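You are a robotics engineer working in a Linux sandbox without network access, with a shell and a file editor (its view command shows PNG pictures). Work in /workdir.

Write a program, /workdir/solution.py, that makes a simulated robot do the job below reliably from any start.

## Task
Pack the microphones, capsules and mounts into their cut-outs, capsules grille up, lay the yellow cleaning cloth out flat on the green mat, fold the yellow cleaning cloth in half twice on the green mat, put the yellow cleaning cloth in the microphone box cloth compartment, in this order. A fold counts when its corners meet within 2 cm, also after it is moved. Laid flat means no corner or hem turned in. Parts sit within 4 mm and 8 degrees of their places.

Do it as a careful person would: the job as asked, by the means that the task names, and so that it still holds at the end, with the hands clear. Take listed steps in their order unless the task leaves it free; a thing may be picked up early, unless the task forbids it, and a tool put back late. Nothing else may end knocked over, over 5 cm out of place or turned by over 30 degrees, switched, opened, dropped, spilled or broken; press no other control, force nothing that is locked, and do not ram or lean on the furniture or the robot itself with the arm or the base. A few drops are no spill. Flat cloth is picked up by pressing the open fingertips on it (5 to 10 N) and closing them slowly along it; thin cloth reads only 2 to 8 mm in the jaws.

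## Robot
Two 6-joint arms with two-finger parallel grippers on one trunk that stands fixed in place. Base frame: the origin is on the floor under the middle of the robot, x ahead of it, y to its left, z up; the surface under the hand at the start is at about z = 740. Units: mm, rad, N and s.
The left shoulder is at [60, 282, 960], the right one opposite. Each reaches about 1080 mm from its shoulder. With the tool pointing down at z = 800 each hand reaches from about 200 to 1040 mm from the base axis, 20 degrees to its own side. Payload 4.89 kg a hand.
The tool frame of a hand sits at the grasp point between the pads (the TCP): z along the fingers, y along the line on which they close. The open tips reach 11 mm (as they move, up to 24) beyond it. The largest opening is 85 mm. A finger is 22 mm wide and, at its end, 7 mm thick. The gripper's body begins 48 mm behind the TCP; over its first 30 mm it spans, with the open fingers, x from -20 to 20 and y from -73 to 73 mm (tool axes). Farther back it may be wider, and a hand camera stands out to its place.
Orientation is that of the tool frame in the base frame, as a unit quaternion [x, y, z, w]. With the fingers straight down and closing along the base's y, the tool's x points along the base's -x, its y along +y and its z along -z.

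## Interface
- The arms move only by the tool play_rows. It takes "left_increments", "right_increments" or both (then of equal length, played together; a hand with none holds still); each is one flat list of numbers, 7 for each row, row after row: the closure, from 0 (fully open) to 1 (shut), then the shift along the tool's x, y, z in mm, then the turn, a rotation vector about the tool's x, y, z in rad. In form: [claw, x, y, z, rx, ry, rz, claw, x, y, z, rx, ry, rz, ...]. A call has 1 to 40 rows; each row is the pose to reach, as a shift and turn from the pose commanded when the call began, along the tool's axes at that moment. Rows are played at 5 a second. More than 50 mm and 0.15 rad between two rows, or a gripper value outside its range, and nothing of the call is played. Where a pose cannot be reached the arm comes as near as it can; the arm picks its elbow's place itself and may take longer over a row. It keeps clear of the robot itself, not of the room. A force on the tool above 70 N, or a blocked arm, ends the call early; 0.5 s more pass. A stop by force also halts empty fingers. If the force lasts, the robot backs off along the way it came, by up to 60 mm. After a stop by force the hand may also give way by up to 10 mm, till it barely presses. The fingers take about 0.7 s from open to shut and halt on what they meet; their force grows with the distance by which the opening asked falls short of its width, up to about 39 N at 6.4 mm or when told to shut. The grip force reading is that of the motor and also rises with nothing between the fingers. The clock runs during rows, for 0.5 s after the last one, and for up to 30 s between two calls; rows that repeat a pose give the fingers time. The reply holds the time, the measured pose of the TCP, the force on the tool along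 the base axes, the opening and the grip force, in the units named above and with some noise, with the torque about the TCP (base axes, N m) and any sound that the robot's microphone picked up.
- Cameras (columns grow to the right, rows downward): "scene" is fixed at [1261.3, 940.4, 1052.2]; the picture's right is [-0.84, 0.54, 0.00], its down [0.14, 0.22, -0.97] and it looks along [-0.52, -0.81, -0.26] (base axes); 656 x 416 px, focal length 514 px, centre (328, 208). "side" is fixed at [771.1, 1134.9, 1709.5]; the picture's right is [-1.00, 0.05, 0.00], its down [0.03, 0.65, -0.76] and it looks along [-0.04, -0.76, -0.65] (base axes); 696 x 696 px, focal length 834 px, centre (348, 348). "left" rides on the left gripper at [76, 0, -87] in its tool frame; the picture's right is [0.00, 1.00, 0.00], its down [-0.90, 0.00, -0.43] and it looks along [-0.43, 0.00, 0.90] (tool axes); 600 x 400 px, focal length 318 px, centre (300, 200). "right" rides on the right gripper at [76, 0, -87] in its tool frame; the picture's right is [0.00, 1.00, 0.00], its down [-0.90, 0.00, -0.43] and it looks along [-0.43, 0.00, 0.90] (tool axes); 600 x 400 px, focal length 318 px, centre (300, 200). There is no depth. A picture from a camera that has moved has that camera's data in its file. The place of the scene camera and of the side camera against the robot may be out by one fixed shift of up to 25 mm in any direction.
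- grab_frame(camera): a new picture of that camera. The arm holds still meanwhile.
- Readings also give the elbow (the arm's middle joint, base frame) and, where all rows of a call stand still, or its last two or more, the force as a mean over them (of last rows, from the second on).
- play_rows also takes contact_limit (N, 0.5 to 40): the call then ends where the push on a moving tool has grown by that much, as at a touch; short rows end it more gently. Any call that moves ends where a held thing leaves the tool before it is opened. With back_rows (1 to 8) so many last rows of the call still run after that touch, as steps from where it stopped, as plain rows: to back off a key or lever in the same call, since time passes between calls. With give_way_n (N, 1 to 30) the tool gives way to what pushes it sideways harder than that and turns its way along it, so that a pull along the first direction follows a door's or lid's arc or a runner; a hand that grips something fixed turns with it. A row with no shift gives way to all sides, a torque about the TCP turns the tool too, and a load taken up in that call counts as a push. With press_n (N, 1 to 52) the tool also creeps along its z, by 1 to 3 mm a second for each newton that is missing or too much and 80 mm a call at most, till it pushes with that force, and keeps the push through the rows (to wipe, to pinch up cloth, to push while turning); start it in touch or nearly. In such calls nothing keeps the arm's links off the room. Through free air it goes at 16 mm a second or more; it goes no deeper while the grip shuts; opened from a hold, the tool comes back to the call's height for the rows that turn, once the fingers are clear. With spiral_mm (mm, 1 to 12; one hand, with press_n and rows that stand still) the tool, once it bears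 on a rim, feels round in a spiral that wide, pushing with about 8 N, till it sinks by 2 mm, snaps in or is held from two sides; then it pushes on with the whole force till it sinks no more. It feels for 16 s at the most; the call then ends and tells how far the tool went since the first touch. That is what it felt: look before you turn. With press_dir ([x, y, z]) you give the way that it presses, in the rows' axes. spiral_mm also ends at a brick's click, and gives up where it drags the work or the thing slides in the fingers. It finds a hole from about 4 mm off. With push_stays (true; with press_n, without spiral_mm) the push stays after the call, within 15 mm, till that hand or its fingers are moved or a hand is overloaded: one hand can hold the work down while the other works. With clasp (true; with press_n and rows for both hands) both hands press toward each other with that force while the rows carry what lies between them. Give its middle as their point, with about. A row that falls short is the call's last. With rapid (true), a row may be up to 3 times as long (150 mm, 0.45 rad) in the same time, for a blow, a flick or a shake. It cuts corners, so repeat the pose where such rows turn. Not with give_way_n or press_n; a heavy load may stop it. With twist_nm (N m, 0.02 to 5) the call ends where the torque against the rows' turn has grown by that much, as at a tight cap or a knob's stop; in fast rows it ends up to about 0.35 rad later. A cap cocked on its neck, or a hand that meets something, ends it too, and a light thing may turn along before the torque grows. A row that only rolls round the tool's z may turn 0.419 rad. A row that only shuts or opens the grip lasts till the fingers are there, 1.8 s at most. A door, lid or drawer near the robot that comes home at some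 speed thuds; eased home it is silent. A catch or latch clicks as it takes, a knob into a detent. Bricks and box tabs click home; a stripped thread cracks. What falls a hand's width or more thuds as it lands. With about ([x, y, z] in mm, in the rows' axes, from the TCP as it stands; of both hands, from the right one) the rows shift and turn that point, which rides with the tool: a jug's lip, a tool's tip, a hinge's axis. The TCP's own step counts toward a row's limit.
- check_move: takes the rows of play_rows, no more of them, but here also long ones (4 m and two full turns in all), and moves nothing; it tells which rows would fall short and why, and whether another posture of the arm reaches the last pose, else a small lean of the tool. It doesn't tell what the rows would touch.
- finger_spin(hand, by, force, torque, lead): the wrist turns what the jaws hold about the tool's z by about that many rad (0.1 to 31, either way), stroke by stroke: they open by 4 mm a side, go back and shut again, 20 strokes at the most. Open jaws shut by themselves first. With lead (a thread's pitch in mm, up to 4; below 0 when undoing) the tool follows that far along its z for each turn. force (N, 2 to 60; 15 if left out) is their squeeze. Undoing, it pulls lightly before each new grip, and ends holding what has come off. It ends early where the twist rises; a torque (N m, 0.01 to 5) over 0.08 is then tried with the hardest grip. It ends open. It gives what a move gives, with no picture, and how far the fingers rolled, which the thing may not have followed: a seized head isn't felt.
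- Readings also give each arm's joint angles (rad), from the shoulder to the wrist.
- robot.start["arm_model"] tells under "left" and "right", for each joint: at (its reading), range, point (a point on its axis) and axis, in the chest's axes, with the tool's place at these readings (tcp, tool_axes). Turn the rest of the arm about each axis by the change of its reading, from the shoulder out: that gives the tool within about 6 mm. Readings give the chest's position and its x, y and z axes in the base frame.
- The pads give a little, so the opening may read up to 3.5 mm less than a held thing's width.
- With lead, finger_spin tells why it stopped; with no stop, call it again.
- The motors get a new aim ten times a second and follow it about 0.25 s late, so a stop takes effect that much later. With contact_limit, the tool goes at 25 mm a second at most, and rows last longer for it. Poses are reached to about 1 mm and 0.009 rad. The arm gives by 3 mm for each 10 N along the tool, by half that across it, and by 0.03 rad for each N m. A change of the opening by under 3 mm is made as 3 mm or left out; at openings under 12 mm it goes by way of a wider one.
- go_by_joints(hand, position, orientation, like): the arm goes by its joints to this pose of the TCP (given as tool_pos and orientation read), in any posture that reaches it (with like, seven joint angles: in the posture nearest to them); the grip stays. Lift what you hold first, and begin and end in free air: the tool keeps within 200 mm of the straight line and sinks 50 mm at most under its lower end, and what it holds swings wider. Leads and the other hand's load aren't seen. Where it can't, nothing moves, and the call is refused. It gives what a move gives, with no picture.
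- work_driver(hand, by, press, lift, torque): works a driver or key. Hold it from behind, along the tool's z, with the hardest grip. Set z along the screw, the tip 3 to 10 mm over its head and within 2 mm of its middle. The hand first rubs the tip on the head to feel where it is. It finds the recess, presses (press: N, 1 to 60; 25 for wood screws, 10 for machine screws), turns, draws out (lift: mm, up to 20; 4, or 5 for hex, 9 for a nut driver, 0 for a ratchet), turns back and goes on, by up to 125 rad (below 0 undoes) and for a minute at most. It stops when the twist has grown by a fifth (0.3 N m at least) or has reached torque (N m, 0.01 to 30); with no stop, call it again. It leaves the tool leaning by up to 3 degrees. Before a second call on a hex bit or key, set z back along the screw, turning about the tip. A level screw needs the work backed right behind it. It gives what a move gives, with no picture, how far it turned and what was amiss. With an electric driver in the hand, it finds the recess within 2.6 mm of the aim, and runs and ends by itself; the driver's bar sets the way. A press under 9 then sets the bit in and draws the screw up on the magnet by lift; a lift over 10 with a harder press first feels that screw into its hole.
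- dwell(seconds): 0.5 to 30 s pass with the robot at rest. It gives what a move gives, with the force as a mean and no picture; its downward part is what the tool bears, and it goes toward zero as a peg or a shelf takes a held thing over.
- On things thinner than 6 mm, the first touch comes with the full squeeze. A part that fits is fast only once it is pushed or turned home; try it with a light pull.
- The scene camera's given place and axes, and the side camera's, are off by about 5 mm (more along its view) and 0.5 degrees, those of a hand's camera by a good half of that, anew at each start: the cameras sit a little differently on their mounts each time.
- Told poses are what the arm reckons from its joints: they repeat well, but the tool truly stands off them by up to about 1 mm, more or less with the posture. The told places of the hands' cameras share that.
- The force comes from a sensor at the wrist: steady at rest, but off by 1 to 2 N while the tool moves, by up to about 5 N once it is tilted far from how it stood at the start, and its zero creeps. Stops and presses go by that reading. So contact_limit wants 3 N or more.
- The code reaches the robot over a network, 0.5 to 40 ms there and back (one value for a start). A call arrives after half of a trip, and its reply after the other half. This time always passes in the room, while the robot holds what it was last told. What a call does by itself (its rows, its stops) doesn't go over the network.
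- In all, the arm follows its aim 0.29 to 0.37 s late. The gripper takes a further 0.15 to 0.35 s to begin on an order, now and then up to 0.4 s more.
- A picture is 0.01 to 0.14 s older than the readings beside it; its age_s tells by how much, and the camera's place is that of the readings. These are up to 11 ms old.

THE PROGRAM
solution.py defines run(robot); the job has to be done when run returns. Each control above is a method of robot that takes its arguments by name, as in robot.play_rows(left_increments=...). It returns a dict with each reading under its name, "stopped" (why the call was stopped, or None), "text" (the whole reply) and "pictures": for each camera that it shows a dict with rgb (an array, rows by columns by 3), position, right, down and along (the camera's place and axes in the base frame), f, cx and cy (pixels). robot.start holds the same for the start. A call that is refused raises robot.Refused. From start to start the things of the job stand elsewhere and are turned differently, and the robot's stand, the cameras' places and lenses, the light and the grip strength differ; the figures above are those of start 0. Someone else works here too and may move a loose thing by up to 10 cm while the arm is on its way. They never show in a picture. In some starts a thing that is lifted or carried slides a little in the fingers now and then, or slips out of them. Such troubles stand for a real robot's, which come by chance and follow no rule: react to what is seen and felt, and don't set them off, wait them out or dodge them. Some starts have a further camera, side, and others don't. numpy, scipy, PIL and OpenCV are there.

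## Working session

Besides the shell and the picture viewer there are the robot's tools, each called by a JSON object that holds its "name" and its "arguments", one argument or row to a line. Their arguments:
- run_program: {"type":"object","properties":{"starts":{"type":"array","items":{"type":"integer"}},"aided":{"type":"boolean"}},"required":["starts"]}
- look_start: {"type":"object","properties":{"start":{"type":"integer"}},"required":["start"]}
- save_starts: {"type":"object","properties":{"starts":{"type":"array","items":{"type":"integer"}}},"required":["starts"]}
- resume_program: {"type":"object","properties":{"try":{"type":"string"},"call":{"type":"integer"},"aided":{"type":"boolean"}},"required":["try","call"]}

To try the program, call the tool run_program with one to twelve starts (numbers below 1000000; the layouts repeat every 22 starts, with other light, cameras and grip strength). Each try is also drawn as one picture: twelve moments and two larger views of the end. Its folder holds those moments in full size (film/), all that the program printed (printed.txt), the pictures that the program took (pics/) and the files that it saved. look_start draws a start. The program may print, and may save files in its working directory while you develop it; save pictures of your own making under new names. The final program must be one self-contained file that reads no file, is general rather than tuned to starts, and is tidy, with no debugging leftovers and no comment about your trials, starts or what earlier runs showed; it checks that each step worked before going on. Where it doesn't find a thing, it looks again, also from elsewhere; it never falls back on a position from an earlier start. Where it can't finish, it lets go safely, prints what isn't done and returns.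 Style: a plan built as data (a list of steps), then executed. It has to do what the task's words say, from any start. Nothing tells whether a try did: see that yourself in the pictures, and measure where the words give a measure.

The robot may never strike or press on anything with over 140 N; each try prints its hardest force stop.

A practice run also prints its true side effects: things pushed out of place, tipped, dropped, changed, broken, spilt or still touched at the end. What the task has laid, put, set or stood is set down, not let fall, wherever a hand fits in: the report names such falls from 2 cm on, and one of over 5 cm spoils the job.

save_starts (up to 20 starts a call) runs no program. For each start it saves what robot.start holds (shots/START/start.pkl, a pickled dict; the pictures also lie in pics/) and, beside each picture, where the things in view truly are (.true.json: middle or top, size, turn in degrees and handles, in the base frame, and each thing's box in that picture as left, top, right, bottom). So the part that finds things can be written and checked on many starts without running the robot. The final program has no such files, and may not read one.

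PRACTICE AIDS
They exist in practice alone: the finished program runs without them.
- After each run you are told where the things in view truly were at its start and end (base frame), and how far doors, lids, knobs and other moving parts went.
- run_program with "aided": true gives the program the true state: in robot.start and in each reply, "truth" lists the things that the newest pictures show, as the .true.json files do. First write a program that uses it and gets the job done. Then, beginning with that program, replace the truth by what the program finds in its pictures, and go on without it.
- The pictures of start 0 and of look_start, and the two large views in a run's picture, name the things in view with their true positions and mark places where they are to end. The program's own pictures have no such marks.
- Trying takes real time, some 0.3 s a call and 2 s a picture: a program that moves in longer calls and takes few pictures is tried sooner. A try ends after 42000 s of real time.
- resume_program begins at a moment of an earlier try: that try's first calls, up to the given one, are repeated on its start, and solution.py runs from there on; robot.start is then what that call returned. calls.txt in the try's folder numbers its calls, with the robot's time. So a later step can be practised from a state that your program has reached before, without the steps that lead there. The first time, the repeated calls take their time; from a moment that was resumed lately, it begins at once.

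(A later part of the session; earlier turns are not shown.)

{"name": "run_program", "arguments": {
  "starts": [2269,2272,2274,2275,2277,2279,2282,2283,2287,2276,2286,2267],
  "aided": true
}}

```text
start 2269: the program ran to its end; ended at 772 s after 343 calls; force stops 0; side effects: none; picture: runs/045_start2269/film.png
truly, at the start (base frame, mm): microphone box middle [755.0, 47.0, 754.0], turned -127.0 degrees; pencil microphone middle [818.0, 31.0, 758.0], turned -33.0 degrees; microphone capsule middle [754.0, -51.0, 762.0], turned 53.0 degrees; swivel mount middle [794.0, 86.0, 764.0], turned -41.0 degrees; pencil microphone middle [857.0, -8.0, 758.0], turned -40.0 degrees; microphone capsule middle [801.0, -85.0, 762.0], turned 53.0 degrees; swivel mount middle [743.0, 18.0, 764.0], turned -34.0 degrees; yellow cleaning cloth middle [1059.0, 530.0, 758.0], its own corners [[1027.0, 411.0, 742.0], [1051.0, 503.0, 741.0], [1094.0, 639.0, 742.0], [991.0, 487.0, 741.0]], 28% lying open; green mat top [845.0, 350.0, 740.0], turned -135.0 degrees; microphone box cloth compartment top [805.0, 9.0, 748.0], turned -127.0 degrees; blue jack plug middle [612.0, -284.0, 747.0], turned -135.0 degrees; blue jack plug middle [637.0, -258.0, 747.0], turned -135.0 degrees; red jack plug middle [661.0, -234.0, 747.0], turned -135.0 degrees; red jack plug middle [687.0, -209.0, 747.0], turned -135.0 degrees; blue jack lead middle [543.0, -189.0, 743.0]; red jack lead middle [592.0, -140.0, 743.0]
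truly, at the end (base frame, mm): microphone box middle [751.0, 45.0, 754.0], turned -128.0 degrees; pencil microphone middle [678.0, 158.0, 759.0], turned 142.0 degrees; microphone capsule middle [621.0, 87.0, 762.0], turned 51.0 degrees; swivel mount middle [638.0, 19.0, 764.0], turned -128.0 degrees; pencil microphone middle [716.0, 129.0, 759.0], turned -38.0 degrees; microphone capsule middle [661.0, 57.0, 762.0], turned 45.0 degrees; swivel mount middle [590.0, 55.0, 764.0], turned -128.0 degrees; yellow cleaning cloth middle [803.0, 9.0, 752.0], its own corners [[790.0, 104.0, 753.0], [784.0, 96.0, 754.0], [799.0, 110.0, 749.0], [780.0, 109.0, 753.0]], 27% lying open; green mat top [845.0, 350.0, 740.0], turned -135.0 degrees; microphone box cloth compartment top [801.0, 7.0, 748.0], turned -128.0 degrees; blue jack plug middle [612.0, -284.0, 747.0], turned -135.0 degrees; blue jack lead middle [543.0, -189.0, 743.0]; blue jack plug middle [637.0, -258.0, 747.0], turned -135.0 degrees; red jack plug middle [661.0, -234.0, 747.0], turned -135.0 degrees; red jack lead middle [592.0, -140.0, 743.0]
All steps are done.

start 2272: the program ran to its end; ended at 921 s after 379 calls; force stops 0; side effects: none; picture: runs/045_start2272/film.png
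truly, at the start (base frame, mm): microphone box middle [678.0, 146.0, 754.0], turned 35.0 degrees; pencil microphone middle [623.0, 181.0, 758.0], turned 129.0 degrees; microphone capsule middle [708.0, 239.0, 762.0], turned -145.0 degrees; swivel mount middle [629.0, 121.0, 764.0], turned 121.0 degrees; pencil microphone middle [597.0, 230.0, 758.0], turned 122.0 degrees; microphone capsule middle [675.0, 286.0, 762.0], turned -145.0 degrees; swivel mount middle [698.0, 170.0, 764.0], turned 128.0 degrees; yellow cleaning cloth middle [1039.0, 563.0, 760.0], its own corners [[1040.0, 452.0, 741.0], [1042.0, 546.0, 740.0], [1043.0, 694.0, 743.0], [998.0, 482.0, 766.0]], 27% lying open; green mat top [845.0, 279.0, 740.0], turned -135.0 degrees; microphone box cloth compartment top [642.0, 198.0, 748.0], turned 35.0 degrees; red jack lead middle [592.0, -211.0, 743.0]; blue jack lead middle [543.0, -260.0, 743.0]; red jack plug middle [687.0, -279.0, 747.0], turned -135.0 degrees; red jack plug middle [661.0, -305.0, 747.0], turned -135.0 degrees; blue jack plug middle [637.0, -329.0, 747.0], turned -135.0 degrees; blue jack plug middle [612.0, -354.0, 747.0], turned -135.0 degrees
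truly, at the end (base frame, mm): microphone box middle [577.0, 42.0, 754.0], turned 45.0 degrees; pencil microphone middle [638.0, -79.0, 758.0], turned -45.0 degrees; microphone capsule middle [700.0, -14.0, 762.0], turned -132.0 degrees; swivel mount middle [692.0, 56.0, 764.0], turned 45.0 degrees; pencil microphone middle [601.0, -46.0, 758.0], turned 135.0 degrees; microphone capsule middle [664.0, 20.0, 762.0], turned -131.0 degrees; swivel mount middle [735.0, 13.0, 764.0], turned 45.0 degrees; yellow cleaning cloth middle [781.0, 308.0, 744.0], its own corners [[803.0, 112.0, 743.0], [928.0, 357.0, 754.0], [819.0, 453.0, 761.0], [616.0, 305.0, 745.0]], 74% lying open; green mat top [845.0, 279.0, 740.0], turned -135.0 degrees; microphone box cloth compartment top [532.0, 87.0, 748.0], turned 45.0 degrees
out of time

start 2274: the program ran to its end; ended at 729 s after 328 calls; force stops 0; side effects: none; picture: runs/045_start2274/film.png
truly, at the start (base frame, mm): microphone box middle [722.0, -9.0, 754.0], turned -123.0 degrees; pencil microphone middle [786.0, -21.0, 758.0], turned -29.0 degrees; microphone capsule middle [727.0, -106.0, 762.0], turned 57.0 degrees; swivel mount middle [759.0, 33.0, 764.0], turned -37.0 degrees; pencil microphone middle [828.0, -57.0, 758.0], turned -37.0 degrees; microphone capsule middle [776.0, -138.0, 762.0], turned 57.0 degrees; swivel mount middle [712.0, -38.0, 764.0], turned -30.0 degrees; yellow cleaning cloth middle [1037.0, 539.0, 757.0], its own corners [[1006.0, 424.0, 741.0], [1044.0, 520.0, 740.0], [1068.0, 660.0, 746.0], [960.0, 510.0, 741.0]], 29% lying open; green mat top [845.0, 279.0, 740.0], turned -135.0 degrees; microphone box cloth compartment top [774.0, -44.0, 748.0],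 turned -123.0 degrees; blue jack lead middle [543.0, -260.0, 743.0]; blue jack plug middle [612.0, -354.0, 747.0], turned -135.0 degrees; blue jack plug middle [637.0, -329.0, 747.0], turned -135.0 degrees; red jack lead middle [592.0, -210.0, 743.0]; red jack plug middle [661.0, -305.0, 747.0], turned -135.0 degrees; red jack plug middle [687.0, -279.0, 747.0], turned -135.0 degrees
truly, at the end (base frame, mm): microphone box middle [720.0, -12.0, 754.0], turned -123.0 degrees; pencil microphone middle [637.0, 95.0, 759.0], turned 147.0 degrees; microphone capsule middle [588.0, 19.0, 762.0], turned 55.0 degrees; swivel mount middle [610.0, -48.0, 764.0], turned -123.0 degrees; pencil microphone middle [678.0, 68.0, 759.0], turned -33.0 degrees; microphone capsule middle [629.0, -8.0, 762.0], turned 55.0 degrees; swivel mount middle [560.0, -16.0, 764.0], turned -123.0 degrees; yellow cleaning cloth middle [775.0, -44.0, 751.0], its own corners [[750.0, 45.0, 749.0], [761.0, 55.0, 749.0], [757.0, 55.0, 752.0], [743.0, 45.0, 756.0]], 27% lying open; green mat top [845.0, 279.0, 740.0], turned -135.0 degrees; microphone box cloth compartment top [773.0, -47.0, 748.0], turned -123.0 degrees; blue jack lead middle [543.0, -260.0, 743.0]; blue jack plug middle [612.0, -354.0, 747.0], turned -135.0 degrees; blue jack plug middle [637.0, -329.0, 747.0], turned -135.0 degrees; red jack lead middle [592.0, -210.0, 743.0]; red jack plug middle [661.0, -305.0, 747.0], turned -135.0 degrees; red jack plug middle [687.0, -279.0, 747.0], turned -135.0 degrees
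All steps are done.

start 2275: the program ran to its end; ended at 683 s after 291 calls; force stops 0; side effects: none; picture: runs/045_start2275/film.png
truly, at the start (base frame, mm): microphone box middle [711.0, 95.0, 754.0], turned -84.0 degrees; pencil microphone middle [768.0, 126.0, 758.0], turned 10.0 degrees; microphone capsule middle [778.0, 24.0, 762.0], turned 96.0 degrees; swivel mount middle [713.0, 150.0, 764.0], turned 2.0 degrees; pencil microphone middle [824.0, 125.0, 758.0], turned 3.0 degrees; microphone capsule middle [835.0, 30.0, 762.0], turned 96.0 degrees; swivel mount middle [723.0, 66.0, 764.0], turned 9.0 degrees; yellow cleaning cloth middle [1052.0, 570.0, 757.0], its own corners [[1026.0, 456.0, 741.0], [1041.0, 556.0, 741.0], [1075.0, 698.0, 743.0], [984.0, 510.0, 741.0]], 28% lying open; green mat top [845.0, 350.0, 740.0], turned -135.0 degrees; microphone box cloth compartment top [774.0, 102.0, 748.0], turned -84.0 degrees; blue jack lead middle [543.0, -189.0, 743.0]; red jack lead middle [592.0, -140.0, 743.0]; blue jack plug middle [637.0, -258.0, 747.0], turned -135.0 degrees; red jack plug middle [661.0, -234.0, 747.0], turned -135.0 degrees; blue jack plug middle [612.0, -284.0, 747.0], turned -135.0 degrees; red jack plug middle [687.0, -209.0, 747.0], turned -135.0 degrees
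truly, at the end (base frame, mm): microphone box middle [710.0, 96.0, 754.0], turned -84.0 degrees; pencil microphone middle [577.0, 127.0, 759.0], turned -174.0 degrees; microphone capsule middle [588.0, 36.0, 762.0], turned 92.0 degrees; swivel mount middle [648.0, -2.0, 764.0], turned -84.0 degrees; pencil microphone middle [627.0, 134.0, 759.0], turned -174.0 degrees; microphone capsule middle [637.0, 43.0, 762.0], turned 90.0 degrees; swivel mount middle [588.0, -9.0, 764.0], turned -84.0 degrees; yellow cleaning cloth middle [775.0, 97.0, 753.0], its own corners [[698.0, 160.0, 764.0], [699.0, 149.0, 766.0], [712.0, 167.0, 749.0], [702.0, 148.0, 750.0]], 27% lying open; green mat top [845.0, 350.0, 740.0], turned -135.0 degrees; microphone box cloth compartment top [773.0, 103.0, 748.0], turned -84.0 degrees; blue jack plug middle [612.0, -284.0, 747.0], turned -135.0 degrees; blue jack lead middle [543.0, -189.0, 743.0]; blue jack plug middle [637.0, -258.0, 747.0], turned -135.0 degrees; red jack plug middle [661.0, -234.0, 747.0], turned -135.0 degrees; red jack lead middle [592.0, -140.0, 743.0]
All steps are done.

start 2277: the program ran to its end; ended at 906 s after 362 calls; force stops 0; side effects: none; picture: runs/045_start2277/film.png
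truly, at the start (base frame, mm): microphone box middle [742.0, 89.0, 754.0], turned 92.0 degrees; pencil microphone middle [683.0, 62.0, 758.0], turned -174.0 degrees; microphone capsule middle [682.0, 165.0, 762.0], turned -88.0 degrees; swivel mount middle [736.0, 34.0, 764.0], turned 178.0 degrees; pencil microphone middle [628.0, 68.0, 758.0], turned 179.0 degrees; microphone capsule middle [624.0, 163.0, 762.0], turned -88.0 degrees; swivel mount middle [733.0, 119.0, 764.0], turned -175.0 degrees; yellow cleaning cloth middle [1020.0, 593.0, 758.0], its own corners [[1004.0, 479.0, 741.0], [1013.0, 571.0, 741.0], [1046.0, 690.0, 745.0], [975.0, 542.0, 753.0]], 24% lying open; green mat top [845.0, 350.0, 740.0], turned -135.0 degrees; microphone box cloth compartment top [679.0, 87.0, 748.0], turned 92.0 degrees; blue jack lead middle [543.0, -189.0, 743.0]; red jack lead middle [592.0, -140.0, 743.0]; blue jack plug middle [637.0, -258.0, 747.0], turned -135.0 degrees; red jack plug middle [661.0, -234.0, 747.0], turned -135.0 degrees; blue jack plug middle [612.0, -284.0, 747.0], turned -135.0 degrees; red jack plug middle [687.0, -209.0, 747.0], turned -135.0 degrees
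truly, at the end (base frame, mm): microphone box middle [669.0, 15.0, 754.0], turned 47.0 degrees; pencil microphone middle [733.0, -105.0, 758.0], turned 137.0 degrees; microphone capsule middle [795.0, -38.0, 762.0], turned -131.0 degrees; swivel mount middle [784.0, 32.0, 764.0], turned -133.0 degrees; pencil microphone middle [696.0, -70.0, 758.0], turned 136.0 degrees; microphone capsule middle [758.0, -4.0, 762.0], turned -134.0 degrees; swivel mount middle [828.0, -9.0, 764.0], turned -133.0 degrees; yellow cleaning cloth middle [694.0, 365.0, 747.0], its own corners [[618.0, 463.0, 735.0], [772.0, 492.0, 746.0], [848.0, 291.0, 743.0], [742.0, 323.0, 741.0]], 46% lying open; green mat top [845.0, 350.0, 740.0], turned -135.0 degrees; microphone box cloth compartment top [623.0, 58.0, 748.0], turned 47.0 degrees
put it in its compartment: the cloth does not lie folded in its compartment
out of time

start 2279: the program ran to its end; ended at 911 s after 455 calls; force stops 0; side effects: none; picture: runs/045_start2279/film.png
truly, at the start (base frame, mm): microphone box middle [672.0, 49.0, 754.0], turned 48.0 degrees; pencil microphone middle [611.0, 70.0, 758.0], turned 142.0 degrees; microphone capsule middle [680.0, 146.0, 762.0], turned -132.0 degrees; swivel mount middle [630.0, 13.0, 764.0], turned 134.0 degrees; pencil microphone middle [574.0, 112.0, 758.0], turned 135.0 degrees; microphone capsule middle [637.0, 184.0, 762.0], turned -132.0 degrees; swivel mount middle [686.0, 77.0, 764.0], turned 141.0 degrees; yellow cleaning cloth middle [1011.0, 580.0, 756.0], its own corners [[988.0, 459.0, 741.0], [1006.0, 558.0, 741.0], [1023.0, 698.0, 743.0], [950.0, 531.0, 742.0]], 27% lying open; green mat top [845.0, 350.0, 740.0], turned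 -135.0 degrees; microphone box cloth compartment top [625.0, 91.0, 748.0], turned 48.0 degrees; blue jack lead middle [543.0, -189.0, 743.0]; red jack lead middle [592.0, -140.0, 743.0]; blue jack plug middle [637.0, -258.0, 747.0], turned -135.0 degrees; red jack plug middle [661.0, -234.0, 747.0], turned -135.0 degrees; blue jack plug middle [612.0, -284.0, 747.0], turned -135.0 degrees; red jack plug middle [687.0, -209.0, 747.0], turned -135.0 degrees
truly, at the end (base frame, mm): microphone box middle [643.0, 43.0, 754.0], turned 44.0 degrees; pencil microphone middle [700.0, -80.0, 759.0], turned -46.0 degrees; microphone capsule middle [765.0, -17.0, 762.0], turned -136.0 degrees; swivel mount middle [800.0, 10.0, 764.0], turned 44.0 degrees; pencil microphone middle [666.0, -45.0, 759.0], turned -46.0 degrees; microphone capsule middle [730.0, 18.0, 762.0], turned -136.0 degrees; swivel mount middle [758.0, 53.0, 764.0], turned -136.0 degrees; yellow cleaning cloth middle [823.0, 345.0, 741.0], its own corners [[828.0, 138.0, 741.0], [1006.0, 349.0, 741.0], [822.0, 549.0, 742.0], [619.0, 341.0, 743.0]], 98% lying open; green mat top [845.0, 350.0, 740.0], turned -135.0 degrees; microphone box cloth compartment top [599.0, 88.0, 748.0], turned 44.0 degrees; red t-shirt middle [1288.0, 575.0, 784.0], its own corners (two of the hem, then the upper outer ends) [[1360.0, 515.0, 744.0], [1267.0, 570.0, 742.0], [1435.0, 609.0, 752.0], [1294.0, 485.0, 741.0]], the middle of its top edge [1232.0, 676.0, 744.0], 12% lying open; red jack lead middle [592.0, -140.0, 743.0]; red jack plug middle [687.0, -209.0, 747.0], turned -135.0 degrees; red jack plug middle [661.0, -234.0, 747.0], turned -135.0 degrees; blue jack lead middle [543.0, -189.0, 743.0]; blue jack plug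 middle [637.0, -258.0, 747.0], turned -135.0 degrees
pack mount 2: no mount goes into this cut-out
out of time

start 2282: the program ran to its end; ended at 877 s after 357 calls; force stops 0; side effects: none; picture: runs/045_start2282/film.png
truly, at the start (base frame, mm): microphone box middle [693.0, 41.0, 754.0], turned 42.0 degrees; pencil microphone middle [634.0, 68.0, 758.0], turned 136.0 degrees; microphone capsule middle [711.0, 136.0, 762.0], turned -138.0 degrees; swivel mount middle [647.0, 10.0, 764.0], turned 128.0 degrees; pencil microphone middle [602.0, 114.0, 758.0], turned 129.0 degrees; microphone capsule middle [672.0, 179.0, 762.0], turned -138.0 degrees; swivel mount middle [709.0, 67.0, 764.0], turned 135.0 degrees; yellow cleaning cloth middle [1038.0, 513.0, 758.0], its own corners [[1013.0, 401.0, 741.0], [1032.0, 494.0, 741.0], [1055.0, 653.0, 741.0], [994.0, 442.0, 759.0]], 26% lying open; green mat top [845.0, 279.0, 740.0], turned -135.0 degrees; microphone box cloth compartment top [650.0, 87.0, 748.0], turned 42.0 degrees; red jack plug middle [661.0, -305.0, 747.0], turned -135.0 degrees; blue jack plug middle [637.0, -329.0, 747.0], turned -135.0 degrees; red jack plug middle [687.0, -279.0, 747.0], turned -135.0 degrees; blue jack plug middle [612.0, -354.0, 747.0], turned -135.0 degrees; red jack lead middle [592.0, -211.0, 743.0]; blue jack lead middle [543.0, -260.0, 743.0]
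truly, at the end (base frame, mm): microphone box middle [690.0, 37.0, 754.0], turned 43.0 degrees; pencil microphone middle [744.0, -87.0, 759.0], turned 133.0 degrees; microphone capsule middle [811.0, -26.0, 762.0], turned -139.0 degrees; swivel mount middle [806.0, 46.0, 764.0], turned 43.0 degrees; pencil microphone middle [711.0, -51.0, 758.0], turned 132.0 degrees; microphone capsule middle [777.0, 11.0, 762.0], turned -138.0 degrees; swivel mount middle [847.0, 2.0, 764.0], turned 43.0 degrees; yellow cleaning cloth middle [647.0, 95.0, 750.0], its own corners [[651.0, 193.0, 749.0], [648.0, 191.0, 750.0], [647.0, 190.0, 757.0], [645.0, 189.0, 749.0]], 27% lying open; green mat top [845.0, 279.0, 740.0], turned -135.0 degrees; microphone box cloth compartment top [646.0, 82.0, 748.0], turned 43.0 degrees; blue jack lead middle [543.0, -260.0, 743.0]; blue jack plug middle [612.0, -354.0, 747.0], turned -135.0 degrees; blue jack plug middle [637.0, -329.0, 747.0], turned -135.0 degrees; red jack lead middle [592.0, -211.0, 743.0]; red jack plug middle [661.0, -305.0, 747.0], turned -135.0 degrees; red jack plug middle [687.0, -279.0, 747.0], turned -135.0 degrees
All steps are done.

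start 2283: the program ran to its end; ended at 563 s after 250 calls; force stops 0; side effects: none; picture: runs/045_start2283/film.png
truly, at the start (base frame, mm): microphone box middle [646.0, 187.0, 754.0], turned -50.0 degrees; pencil microphone middle [675.0, 245.0, 758.0], turned 44.0 degrees; microphone capsule middle [740.0, 165.0, 762.0], turned 130.0 degrees; swivel mount middle [616.0, 234.0, 764.0], turned 36.0 degrees; pencil microphone middle [722.0, 275.0, 758.0], turned 37.0 degrees; microphone capsule middle [785.0, 203.0, 762.0], turned 130.0 degrees; swivel mount middle [671.0, 169.0, 764.0], turned 43.0 degrees; yellow cleaning cloth middle [1027.0, 601.0, 758.0], its own corners [[1016.0, 486.0, 741.0], [1027.0, 575.0, 741.0], [1042.0, 712.0, 745.0], [973.0, 564.0, 741.0]], 27% lying open; green mat top [845.0, 279.0, 740.0], turned -135.0 degrees; microphone box cloth compartment top [694.0, 228.0, 748.0], turned -50.0 degrees; red jack lead middle [592.0, -211.0, 743.0]; blue jack lead middle [543.0, -260.0, 743.0]; red jack plug middle [687.0, -279.0, 747.0], turned -135.0 degrees; red jack plug middle [661.0, -305.0, 747.0], turned -135.0 degrees; blue jack plug middle [637.0, -329.0, 747.0], turned -135.0 degrees; blue jack plug middle [612.0, -354.0, 747.0], turned -135.0 degrees
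truly, at the end (base frame, mm): microphone box middle [646.0, 186.0, 754.0], turned -50.0 degrees; pencil microphone middle [519.0, 139.0, 758.0], turned 41.0 degrees; microphone capsule middle [578.0, 69.0, 762.0], turned 130.0 degrees; swivel mount middle [648.0, 70.0, 764.0], turned -50.0 degrees; pencil microphone middle [559.0, 171.0, 759.0], turned -140.0 degrees; microphone capsule middle [615.0, 101.0, 762.0], turned 126.0 degrees; swivel mount middle [603.0, 32.0, 764.0], turned -50.0 degrees; yellow cleaning cloth middle [704.0, 228.0, 751.0], its own corners [[801.0, 224.0, 749.0], [798.0, 204.0, 749.0], [806.0, 207.0, 749.0], [790.0, 243.0, 759.0]], 28% lying open; green mat top [845.0, 279.0, 740.0], turned -135.0 degrees; microphone box cloth compartment top [694.0, 227.0, 748.0], turned -50.0 degrees; blue jack lead middle [543.0, -260.0, 743.0]; blue jack plug middle [612.0, -354.0, 747.0], turned -135.0 degrees; blue jack plug middle [637.0, -329.0, 747.0], turned -135.0 degrees; red jack lead middle [592.0, -211.0, 743.0]; red jack plug middle [661.0, -305.0, 747.0], turned -135.0 degrees; red jack plug middle [687.0, -279.0, 747.0], turned -135.0 degrees
All steps are done.

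start 2287: the program ran to its end; ended at 941 s after 361 calls; force stops 0; side effects: none; picture: runs/045_start2287/film.png
truly, at the start (base frame, mm): microphone box middle [704.0, 50.0, 754.0], turned -168.0 degrees; pencil microphone middle [740.0, -4.0, 758.0], turned -74.0 degrees; microphone capsule middle [639.0, -23.0, 762.0], turned 12.0 degrees; swivel mount middle [759.0, 53.0, 764.0], turned -82.0 degrees; pencil microphone middle [745.0, -59.0, 758.0], turned -81.0 degrees; microphone capsule middle [651.0, -79.0, 762.0], turned 12.0 degrees; swivel mount middle [676.0, 36.0, 764.0], turned -75.0 degrees; yellow cleaning cloth middle [1043.0, 539.0, 758.0], its own corners [[1024.0, 431.0, 741.0], [1033.0, 511.0, 741.0], [1089.0, 642.0, 741.0], [959.0, 508.0, 741.0]], 27% lying open; green mat top [845.0, 279.0, 740.0], turned -135.0 degrees; microphone box cloth compartment top [716.0, -12.0, 748.0], turned -168.0 degrees; blue jack lead middle [543.0, -260.0, 743.0]; red jack lead middle [592.0, -211.0, 743.0]; blue jack plug middle [637.0, -329.0, 747.0], turned -135.0 degrees; red jack plug middle [661.0, -305.0, 747.0], turned -135.0 degrees; blue jack plug middle [612.0, -354.0, 747.0], turned -135.0 degrees; red jack plug middle [687.0, -279.0, 747.0], turned -135.0 degrees
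truly, at the end (base frame, mm): microphone box middle [613.0, 4.0, 754.0], turned -134.0 degrees; pencil microphone middle [552.0, 124.0, 759.0], turned 136.0 degrees; microphone capsule middle [489.0, 59.0, 762.0], turned 75.0 degrees; swivel mount middle [498.0, -11.0, 764.0], turned -134.0 degrees; pencil microphone middle [589.0, 90.0, 759.0], turned 136.0 degrees; microphone capsule middle [525.0, 25.0, 762.0], turned 73.0 degrees; swivel mount middle [454.0, 30.0, 764.0], turned 46.0 degrees; yellow cleaning cloth middle [859.0, 219.0, 745.0], its own corners [[849.0, 83.0, 746.0], [844.0, 307.0, 746.0], [947.0, 334.0, 746.0], [755.0, 279.0, 749.0]], 42% lying open; green mat top [845.0, 279.0, 740.0], turned -135.0 degrees; microphone box cloth compartment top [659.0, -39.0, 748.0], turned -134.0 degrees; red jack lead middle [592.0, -211.0, 743.0]; red t-shirt middle [1288.0, 505.0, 784.0], its own corners (two of the hem, then the upper outer ends) [[1360.0, 444.0, 744.0], [1267.0, 499.0, 742.0], [1435.0, 539.0, 752.0], [1294.0, 414.0, 741.0]], the middle of its top edge [1232.0, 605.0, 744.0], 12% lying open; red jack plug middle [687.0, -279.0, 747.0], turned -135.0 degrees; red jack plug middle [661.0, -305.0, 747.0], turned -135.0 degrees; blue jack lead middle [543.0, -260.0, 743.0]; blue jack plug middle [637.0, -329.0, 747.0], turned -135.0 degrees
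fold the cloth in half: the cloth's sides and corners do not meet as they should
out of time

start 2276: the program ran to its end; ended at 785 s after 318 calls; force stops 0; side effects: none; picture: runs/045_start2276/film.png
truly, at the start (base frame, mm): microphone box middle [796.0, 66.0, 754.0], turned 7.0 degrees; pencil microphone middle [763.0, 122.0, 758.0], turned 101.0 degrees; microphone capsule middle [866.0, 133.0, 762.0], turned -173.0 degrees; swivel mount middle [740.0, 67.0, 764.0], turned 93.0 degrees; pencil microphone middle [763.0, 177.0, 758.0], turned 94.0 degrees; microphone capsule middle [858.0, 190.0, 762.0], turned -173.0 degrees; swivel mount middle [824.0, 77.0, 764.0], turned 100.0 degrees; yellow cleaning cloth middle [1066.0, 599.0, 758.0], its own corners [[1055.0, 483.0, 741.0], [1073.0, 584.0, 741.0], [1068.0, 744.0, 741.0], [998.0, 539.0, 741.0]], 28% lying open; green mat top [880.0, 314.0, 740.0], turned -135.0 degrees; microphone box cloth compartment top [788.0, 128.0, 748.0], turned 7.0 degrees; red jack lead middle [628.0, -175.0, 743.0]; blue jack lead middle [578.0, -225.0, 743.0]; red jack plug middle [696.0, -270.0, 747.0], turned -135.0 degrees; blue jack plug middle [672.0, -294.0, 747.0], turned -135.0 degrees; red jack plug middle [722.0, -244.0, 747.0], turned -135.0 degrees; blue jack plug middle [647.0, -319.0, 747.0], turned -135.0 degrees
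truly, at the end (base frame, mm): microphone box middle [792.0, 65.0, 754.0], turned 8.0 degrees; pencil microphone middle [767.0, -69.0, 759.0], turned 98.0 degrees; microphone capsule middle [857.0, -55.0, 762.0], turned -178.0 degrees; swivel mount middle [894.0, 7.0, 764.0], turned 8.0 degrees; pencil microphone middle [760.0, -18.0, 759.0], turned -82.0 degrees; microphone capsule middle [850.0, -6.0, 762.0], turned -177.0 degrees; swivel mount middle [902.0, -53.0, 764.0], turned 8.0 degrees; yellow cleaning cloth middle [780.0, 135.0, 752.0], its own corners [[833.0, 211.0, 749.0], [838.0, 211.0, 750.0], [842.0, 216.0, 751.0], [825.0, 219.0, 758.0]], 27% lying open; green mat top [880.0, 314.0, 740.0], turned -135.0 degrees; microphone box cloth compartment top [783.0, 127.0, 748.0], turned 8.0 degrees; blue jack lead middle [578.0, -225.0, 743.0]; blue jack plug middle [647.0, -319.0, 747.0], turned -135.0 degrees; blue jack plug middle [672.0, -294.0, 747.0], turned -135.0 degrees; red jack lead middle [628.0, -175.0, 743.0]; red jack plug middle [696.0, -270.0, 747.0], turned -135.0 degrees
All steps are done.

start 2286: the program ran to its end; ended at 934 s after 360 calls; force stops 0; side effects: none; picture: runs/045_start2286/film.png
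truly, at the start (base frame, mm): microphone box middle [693.0, -89.0, 754.0], turned 36.0 degrees; pencil microphone middle [637.0, -56.0, 758.0], turned 130.0 degrees; microphone capsule middle [721.0, 4.0, 762.0], turned -144.0 degrees; swivel mount middle [644.0, -116.0, 764.0], turned 122.0 degrees; pencil microphone middle [610.0, -7.0, 758.0], turned 123.0 degrees; microphone capsule middle [687.0, 50.0, 762.0], turned -144.0 degrees; swivel mount middle [712.0, -65.0, 764.0], turned 129.0 degrees; yellow cleaning cloth middle [1010.0, 423.0, 759.0], its own corners [[996.0, 308.0, 741.0], [1008.0, 403.0, 741.0], [1040.0, 543.0, 742.0], [948.0, 371.0, 741.0]], 25% lying open; green mat top [845.0, 208.0, 740.0], turned -135.0 degrees; microphone box cloth compartment top [655.0, -39.0, 748.0], turned 36.0 degrees; red jack plug middle [686.0, -350.0, 747.0], turned -135.0 degrees; red jack plug middle [661.0, -376.0, 747.0], turned -135.0 degrees; blue jack plug middle [637.0, -400.0, 747.0], turned -135.0 degrees; blue jack plug middle [612.0, -425.0, 747.0], turned -135.0 degrees; red jack lead middle [592.0, -281.0, 743.0]; blue jack lead middle [543.0, -331.0, 743.0]
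truly, at the end (base frame, mm): microphone box middle [654.0, -108.0, 754.0], turned 46.0 degrees; pencil microphone middle [717.0, -228.0, 759.0], turned -44.0 degrees; microphone capsule middle [779.0, -162.0, 762.0], turned -131.0 degrees; swivel mount middle [769.0, -92.0, 764.0], turned 46.0 degrees; pencil microphone middle [679.0, -194.0, 759.0], turned -43.0 degrees; microphone capsule middle [742.0, -127.0, 762.0], turned -131.0 degrees; swivel mount middle [813.0, -133.0, 764.0], turned 46.0 degrees; yellow cleaning cloth middle [808.0, 209.0, 741.0], its own corners [[1008.0, 190.0, 746.0], [819.0, 414.0, 741.0], [600.0, 220.0, 747.0], [797.0, 2.0, 741.0]], 98% lying open; green mat top [845.0, 208.0, 740.0], turned -135.0 degrees; microphone box cloth compartment top [609.0, -64.0, 748.0], turned 46.0 degrees; red t-shirt middle [1288.0, 434.0, 784.0], its own corners (two of the hem, then the upper outer ends) [[1360.0, 373.0, 744.0], [1267.0, 428.0, 742.0], [1435.0, 468.0, 752.0], [1294.0, 343.0, 741.0]], the middle of its top edge [1232.0, 535.0, 744.0], 12% lying open; red jack lead middle [592.0, -281.0, 743.0]; red jack plug middle [686.0, -350.0, 747.0], turned -135.0 degrees; red jack plug middle [661.0, -376.0, 747.0], turned -135.0 degrees; blue jack lead middle [543.0, -331.0, 743.0]
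fold it in half again: the cloth's sides and corners do not meet as they should
fold the cloth in half: the cloth's sides and corners do not meet as they should
out of time

start 2267: the program ran to its end; ended at 916 s after 383 calls; force stops 0; side effects: none; picture: runs/045_start2267/film.png
truly, at the start (base frame, mm): microphone box middle [725.0, 58.0, 754.0], turned -124.0 degrees; pencil microphone middle [788.0, 46.0, 758.0], turned -30.0 degrees; microphone capsule middle [730.0, -39.0, 762.0], turned 56.0 degrees; swivel mount middle [762.0, 100.0, 764.0], turned -38.0 degrees; pencil microphone middle [830.0, 9.0, 758.0], turned -37.0 degrees; microphone capsule middle [778.0, -71.0, 762.0], turned 56.0 degrees; swivel mount middle [715.0, 29.0, 764.0], turned -31.0 degrees; yellow cleaning cloth middle [1033.0, 603.0, 757.0], its own corners [[1017.0, 489.0, 741.0], [1040.0, 585.0, 740.0], [1072.0, 719.0, 743.0], [953.0, 560.0, 742.0]], 29% lying open; green mat top [845.0, 350.0, 740.0], turned -135.0 degrees; microphone box cloth compartment top [777.0, 23.0, 748.0], turned -124.0 degrees; blue jack plug middle [612.0, -284.0, 747.0], turned -135.0 degrees; blue jack plug middle [637.0, -258.0, 747.0], turned -135.0 degrees; red jack plug middle [661.0, -234.0, 747.0], turned -135.0 degrees; red jack plug middle [687.0, -209.0, 747.0], turned -135.0 degrees; blue jack lead middle [543.0, -189.0, 743.0]; red jack lead middle [592.0, -140.0, 743.0]
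truly, at the end (base frame, mm): microphone box middle [724.0, 57.0, 754.0], turned -124.0 degrees; pencil microphone middle [642.0, 166.0, 758.0], turned 146.0 degrees; microphone capsule middle [592.0, 90.0, 762.0], turned 57.0 degrees; swivel mount middle [614.0, 22.0, 764.0], turned -124.0 degrees; pencil microphone middle [683.0, 137.0, 758.0], turned -34.0 degrees; microphone capsule middle [633.0, 62.0, 762.0], turned 54.0 degrees; swivel mount middle [564.0, 55.0, 764.0], turned -124.0 degrees; yellow cleaning cloth middle [779.0, 24.0, 753.0], its own corners [[754.0, 124.0, 759.0], [755.0, 110.0, 749.0], [752.0, 114.0, 750.0], [755.0, 126.0, 749.0]], 26% lying open; green mat top [845.0, 350.0, 740.0], turned -135.0 degrees; microphone box cloth compartment top [777.0, 22.0, 748.0], turned -124.0 degrees; blue jack plug middle [612.0, -284.0, 747.0], turned -135.0 degrees; blue jack lead middle [543.0, -189.0, 743.0]; blue jack plug middle [637.0, -258.0, 747.0], turned -135.0 degrees; red jack plug middle [661.0, -234.0, 747.0], turned -135.0 degrees; red jack lead middle [592.0, -140.0, 743.0]
All steps are done.
```

```bash
cd /workdir; python3 u4.py 045
```

```text
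2267 1 
  LAY@280 [47:0.32] DRAW [48:0.78] S1:11 [49:0.81] S1:-1 [50:0.81] S1:0 [51:0.80] S1:-4 [52:0.78] S1:-9 LOST the left hand fell short [2.1, 2.1] [53:0.32] S1:124 P11l:(2.1,29.8,25) [54:0.70] S-1:-34 [55:0.85] S1:95 [56:0.85/17.0.4.5] S1:0 [57:0.83] S1:89 [58:0.84] S1:85 [59:1.03/5.0.6.4] <fold1 p60 sp296 top13> MEASURED [-2.3 -0.1 -0.2 1.4] [1.1, 11.7, 3.7, 3.9] SLIDE [ 77.3 -36.7] 8.1 <fold1 p61 sp294 top12> SLIDE [ 1.1 -10.2] 2.2 <fold1 p62 sp295 top12> SLIDE [-0.7 -7.3] 1.6 EDGE [(2.1, 29.0), (10.5, 40.4)] <fold2 p65 sp12 top22> MEASURED [-10.3 2.4 -0.7 2.3] [0.2, 0.4, 4.6, 2.3] SLIDE [164.5 -4.5] -0.2 <fold2 p66 sp12 top14> SLIDE [2.3 1.1] -0.9 STOW 91 0 0.5 EDGE [(11.5, 44.1), (9.4, 43.4)] STOWED [149.4 150. ] -17.1 0.96 <stowed p70 sp16 top27> END 916
2269 3 lost it 
  LAY@389 [58:0.30] DRAW [59:0.47] S-1:-40 [60:0.60] S1:-9 [61:0.86/2.6.42.25] S1:89 [62:1.00/18.4.6.3] S1:-1 [63:0.98/14.0.4.0] S1:95 [64:1.02/0.3.2.4] <fold1 p65 sp297 top16> MEASURED [ 1.6 -3.1 0.4 0.7] [1.7, 0.5, 2.4, 3.1] SLIDE [64.8 -0.5] -0.8 <fold1 p66 sp297 top16> SLIDE [ 1.3 -0.1] -0.1 EDGE [(2.4, 20.7), (2.0, 17.2)] <fold2 p69 sp33 top22> MEASURED [-0.2 -2.3 1.3 3.8] [1.8, 1.6, 2.7, 6.4] SLIDE [154.6 -1.6] 2.0 <fold2 p70 sp32 top14> SLIDE [-0.4 0.6] -0.2 STOW 93 0 0.5 EDGE [(12.1, 34.7), (3.3, 34.2)] STOWED [149.2 156.2] -22.8 0.98 <stowed p74 sp20 top24> END 772
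2272 6 
  LAY@306 [47:0.29] DRAW [48:0.64] S-1:7 [49:0.95/7.26.3.4] S1:92 [50:0.97/4.0.34.2] S1:87 [51:0.95/4.5.16.11] S1:84 [52:0.32] S1:-43 [53:0.69] S-1:20 [54:0.98/0.13.4.6] S1:81 [55:0.36] S1:98 [56:0.46] S-1:-26 [57:0.50] S1:-45 [58:0.97/10.23.7.16] S1:77 [59:0.99/14.1.19.4] S1:92 [60:0.99/5.14.0.10] S1:84 [61:0.90/8.3.5.4] S1:-3 LOST stopped in row 15 (right hand): the held thing left the tool; the comm [62:0.41] S-1:64 P11l:(2.0,43.5,24) END 922
2274 8 
  LAY@318 [52:0.32] DRAW [53:0.46] S1:-2 P11r:(2.5,24.0,2) [54:0.50] S1:117 [55:0.83] S1:0 [56:0.86/16.0.0.7] S1:87 [57:0.98/5.5.16.0] S1:90 [58:1.02/2.2.3.7] <fold1 p59 sp294 top10> MEASURED [ 4.4 -1.4 3.9 -0.2] [1.9, 1.0, 5.2, 4.1] SLIDE [66.4 -0.7] -0.0 <fold1 p60 sp294 top10> SLIDE [ 1.2 -2.7] 0.6 EDGE [(1.9, 29.8), (1.9, 18.1)] <fold2 p63 sp7 top13> MEASURED [ 1.4 1.6 0. -0.7] [3.0, 1.3, 5.3, 1.4] SLIDE [156.3 -2.7] 1.6 <fold2 p64 sp10 top11> SLIDE [ 1.7 -2. ] 1.3 STOW 92 0 0.5 EDGE [(5.3, 29.9), (2.5, 29.7)] STOWED [153.8 150.6] -21.8 1.0 <stowed p68 sp20 top32> END 729
2275 9 
  LAY@268 [43:0.32] DRAW [44:0.84] S1:27 [45:1.02/1.5.3.10] S1:83 [46:1.01/7.4.27.5] S1:89 [47:1.03/4.2.0.9] S1:85 LOST stopped in row 30 (left hand): the held thing left the tool; the comma [48:0.99/10.0.7.6] S1:0 [49:0.97/9.0.10.5] S1:86 [50:1.01/5.1.3.7] <fold1 p51 sp293 top11> MEASURED [ 3.5 -1.4 -0.6 2. ] [3.3, 0.2, 1.9, 6.7] SLIDE [67.6 -0.7] -0.0 <fold1 p52 sp287 top10> SLIDE [ 0.7 -0.7] 0.1 EDGE [(2.7, 24.9), (2.0, 17.9)] <fold2 p55 sp11 top21> MEASURED [ 4. -2.8 7.2 2.7] [2.3, 8.0, 8.8, 2.0] SLIDE [161.8 2.7] -0.2 <fold2 p56 sp11 top21> SLIDE [1.5 0.7] -0.5 STOW 92 0 0.5 EDGE [(13.3, 19.5), (9.5, 30.6)] STOWED [149.9 152.7] -19.1 0.99 <stowed p60 sp22 top29> END 683
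2276 10 
  LAY@230 [43:0.31] DRAW [44:0.84] S1:51 P11l:(2.1,15.4,11) [45:0.85] S1:14 [46:0.79] S1:-8 [47:0.80] S1:-3 [48:0.81] S1:1 [49:0.82] S1:-2 [50:0.82] S1:82 [51:0.78] S1:81 [52:1.02/5.0.3.5] <fold1 p53 sp294 top11> MEASURED [ 2.4 -0.1 4.9 0.7] [3.0, -0.5, 4.2, 4.2] SLIDE [68.7 0.9] -0.1 <fold1 p54 sp297 top10> SLIDE [ 1.6 -1.3] 0.4 <fold1 p55 sp295 top10> SLIDE [ 7.5 -1.2] 0.3 <fold1 p56 sp295 top10> SLIDE [ 1.6 -1. ] 0.2 EDGE [(2.3, 20.2), (2.1, 26.3)] <fold2 p59 sp21 top16> MEASURED [-1.1 -2.6 7. 2.4] [1.2, 9.9, 7.0, 0.6] SLIDE [154.3 -9.6] 1.4 <fold2 p60 sp21 top16> SLIDE [ 0.8 -1. ] 0.9 STOW 92 180 0.5 EDGE [(3.1, 30.3), (11.1, 32.5)] STOWED [154.1 158.9] -15.3 1.01 <stowed p64 sp18 top28> END 785
2277 11 
  LAY@268 [43:0.26] DRAW [44:0.43] S1:7 LOST the left hand fell short [1.6, 1.6] [45:0.31] S-1:78 [46:0.40] DRAW LOST stopped in row 14 (left hand): the held thing left the tool; the comma [47:0.31] S1:68 [48:0.50] S-1:-34 LOST the left hand fell short [2.8, 1.6] [49:0.31] S1:113 [50:0.73] S-1:-83 [51:0.98/1.3.7.2] S1:85 [52:0.93/4.2.2.4] S1:89 [53:1.02/6.4.0.5] <fold1 p54 sp294 top13> MEASURED [ 3.7 -1.4 0.9 -0.4] [3.1, 1.0, 4.9, -0.3] SLIDE [68.8 -3. ] 0.3 <fold1 p55 sp298 top8> SLIDE [ 1.9 -3.8] 0.9 EDGE [(2.0, 14.5), (2.4, 21.6)] <fold2 p58 sp11 top14> MEASURED [-3.6 -0.7 4. 0.9] [2.6, -1.2, 4.4, 2.6] SLIDE [156.3 -4.9] 2.0 <fold2 p59 sp12 top11> SLIDE [ 1.5 -0.4] 0.7 STOW 92 180 0.5 EDGE [(10.0, 32.8), (2.8, 22.5)] STOWED [184.3 156.2] -14.2 1.09 STOWED [184.6 155.5] -14.3 1.08 STOWED [183.4 157.5] -13.4 1.1 <stowed p65 sp66 top43> FAIL put it in its c 
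  LAY@811 [66:0.30] S1:87 [67:0.37] S-1:79 END 906
2279 13 lost it FAIL pack mount 2 no 
  LAY@648 [102:0.29] DRAW [103:0.45] S-1:-43 [104:0.86/0.17.6.5] S1:94 [105:1.03/2.4.12.2] S1:82 [106:1.02/4.2.1.6] S1:91 [107:1.00/7.1.12.6] S1:92 [108:1.04/3.13.2.7] S1:92 END 910
2282 16 lost it 
  LAY@240 [46:0.28] DRAW P11l:(2.0,12.7,14) [47:0.45] S-1:-28 [48:0.76] S1:67 [49:0.97/6.1.12.6] S1:86 [50:1.00/4.3.2.15] S1:88 [51:1.01/14.3.14.8] S1:91 [52:1.03/6.7.4.10] S1:87 [53:1.03/8.2.10.5] S1:89 [54:1.03/5.2.6.13] S1:87 [55:1.04/13.6.2.6] S1:-4 [56:1.03/12.4.5.7] S1:92 [57:1.01/6.11.2.7] S1:87 [58:1.04/6.3.5.5] <fold1 p59 sp296 top13> MEASURED [1.6 1.5 2.7 2.4] [2.9, 2.1, 2.5, 7.8] SLIDE [69.4 1.8] -0.4 <fold1 p60 sp292 top9> SLIDE [ 1.1 -0.8] 0.1 EDGE [(2.0, 22.2), (2.9, 13.6)] <fold2 p63 sp6 top14> MEASURED [ 0. -0.2 0.4 1.6] [1.7, 1.5, 3.1, 2.5] SLIDE [155.5 -1.5] -0.7 <fold2 p64 sp7 top11> SLIDE [0.4 0.6] -0.4 STOW 92 180 0.5 EDGE [(4.4, 21.9), (2.9, 16.0)] STOWED [150. 150.3] -19.8 0.99 <stowed p68 sp7 top19> END 877
2283 17 
  LAY@245 [43:0.29] DRAW [44:0.46] S1:-15 [45:0.43] S-1:-59 [46:0.84] S1:20 [47:1.02/3.5.1.8] <fold1 p48 sp298 top9> MEASURED [ 2.8 -1. 1.8 0.5] [0.3, 1.1, -0.7, 2.0] SLIDE [69.7 -0.5] -0.1 <fold1 p49 sp298 top9> SLIDE [0.3 0.9] -0.3 EDGE [(1.9, 29.1), (1.9, 13.8)] <fold2 p52 sp16 top23> MEASURED [-1. 0.6 0.4 -0.6] [2.3, 0.6, 0.2, 1.4] SLIDE [155.1 1.4] -0.8 <fold2 p53 sp16 top13> SLIDE [ 1.2 -0.5] -0.2 STOW -5 180 -0.5 EDGE [(9.3, 29.6), (2.9, 20.2)] STOWED [152. 157.9] -16.4 1.01 <stowed p57 sp41 top33> END 563
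2286 20 
  LAY@251 [51:0.27] DRAW [52:0.43] S1:4 [53:0.81] S1:109 [54:0.86/3.38.5.2] S-1:-23 P11r:(2.0,15.0,0) [55:0.92/11.5.6.6] S1:90 P11l:(2.0,19.3,9) [56:1.01/2.3.5.5] S1:87 LOST None [0.0, 2.0] [57:1.01/5.2.7.8] <fold1 p58 sp294 top10> MEASURED [0.1 0.6 0.6 0.3] [4.6, -1.0, 5.7, 5.4] SLIDE [70.2 -1.1] 0.3 <fold1 p59 sp294 top10> SLIDE [ 1.6 -0.7] 0.2 EDGE [(2.0, 31.4), (2.0, 17.0)] <fold2 p62 sp17 top21> MEASURED [13.7 16.3 -2.7 2.8] [0.4, 19.4, 4.9, -1.4] FAIL fold it in half 
  LAY@614 [63:0.29] S-1:5 LOST stopped in row 12 (right hand): the held thing left the tool; the comm [64:0.39] S1:-6 [65:0.66] S1:-83 [66:0.76] S1:1 [67:0.71] S-1:-9 [68:0.96/4.15.10.5] S1:94 [69:1.02/5.1.1.5] <fold1 p70 sp304 top14> MEASURED [-0.3 -6.4 5.1 11.2] [1.1, -4.9, 0.6, 10.0] FAIL fold the cloth  
  LAY@888 [71:0.54] S1:-87 END 934
2287 21 
  LAY@221 [43:0.30] DRAW [44:0.51] S1:7 P11l:(1.6,38.7,0) [45:0.73] S-1:19 [46:0.93/8.0.13.20] S1:91 [47:0.99/3.0.0.3] S1:84 [48:1.02/11.2.6.5] S1:-3 [49:1.00/13.13.6.3] S1:88 [50:1.01/6.10.0.6] S1:82 [51:0.99/7.1.9.5] <fold1 p52 sp310 top15> MEASURED [ 2.1 -9.6 13.1 14.5] [3.6, -5.6, 2.8, 23.3] FAIL fold the cloth  
  LAY@561 [53:0.55] S1:91 [54:0.55] S-1:-13 P11l:(1.2,26.6,0) [55:1.01/12.8.5.6] S1:106 [56:1.01/7.23.3.5] S-1:-7 [57:0.90/5.6.7.4] S1:87 [58:0.92/8.3.10.2] S1:84 [59:1.02/4.4.3.10] S1:85 [60:1.00/11.5.12.7] S1:86 [61:0.97/0.0.2.12] S1:87 [62:0.30] S1:102 END 940
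```

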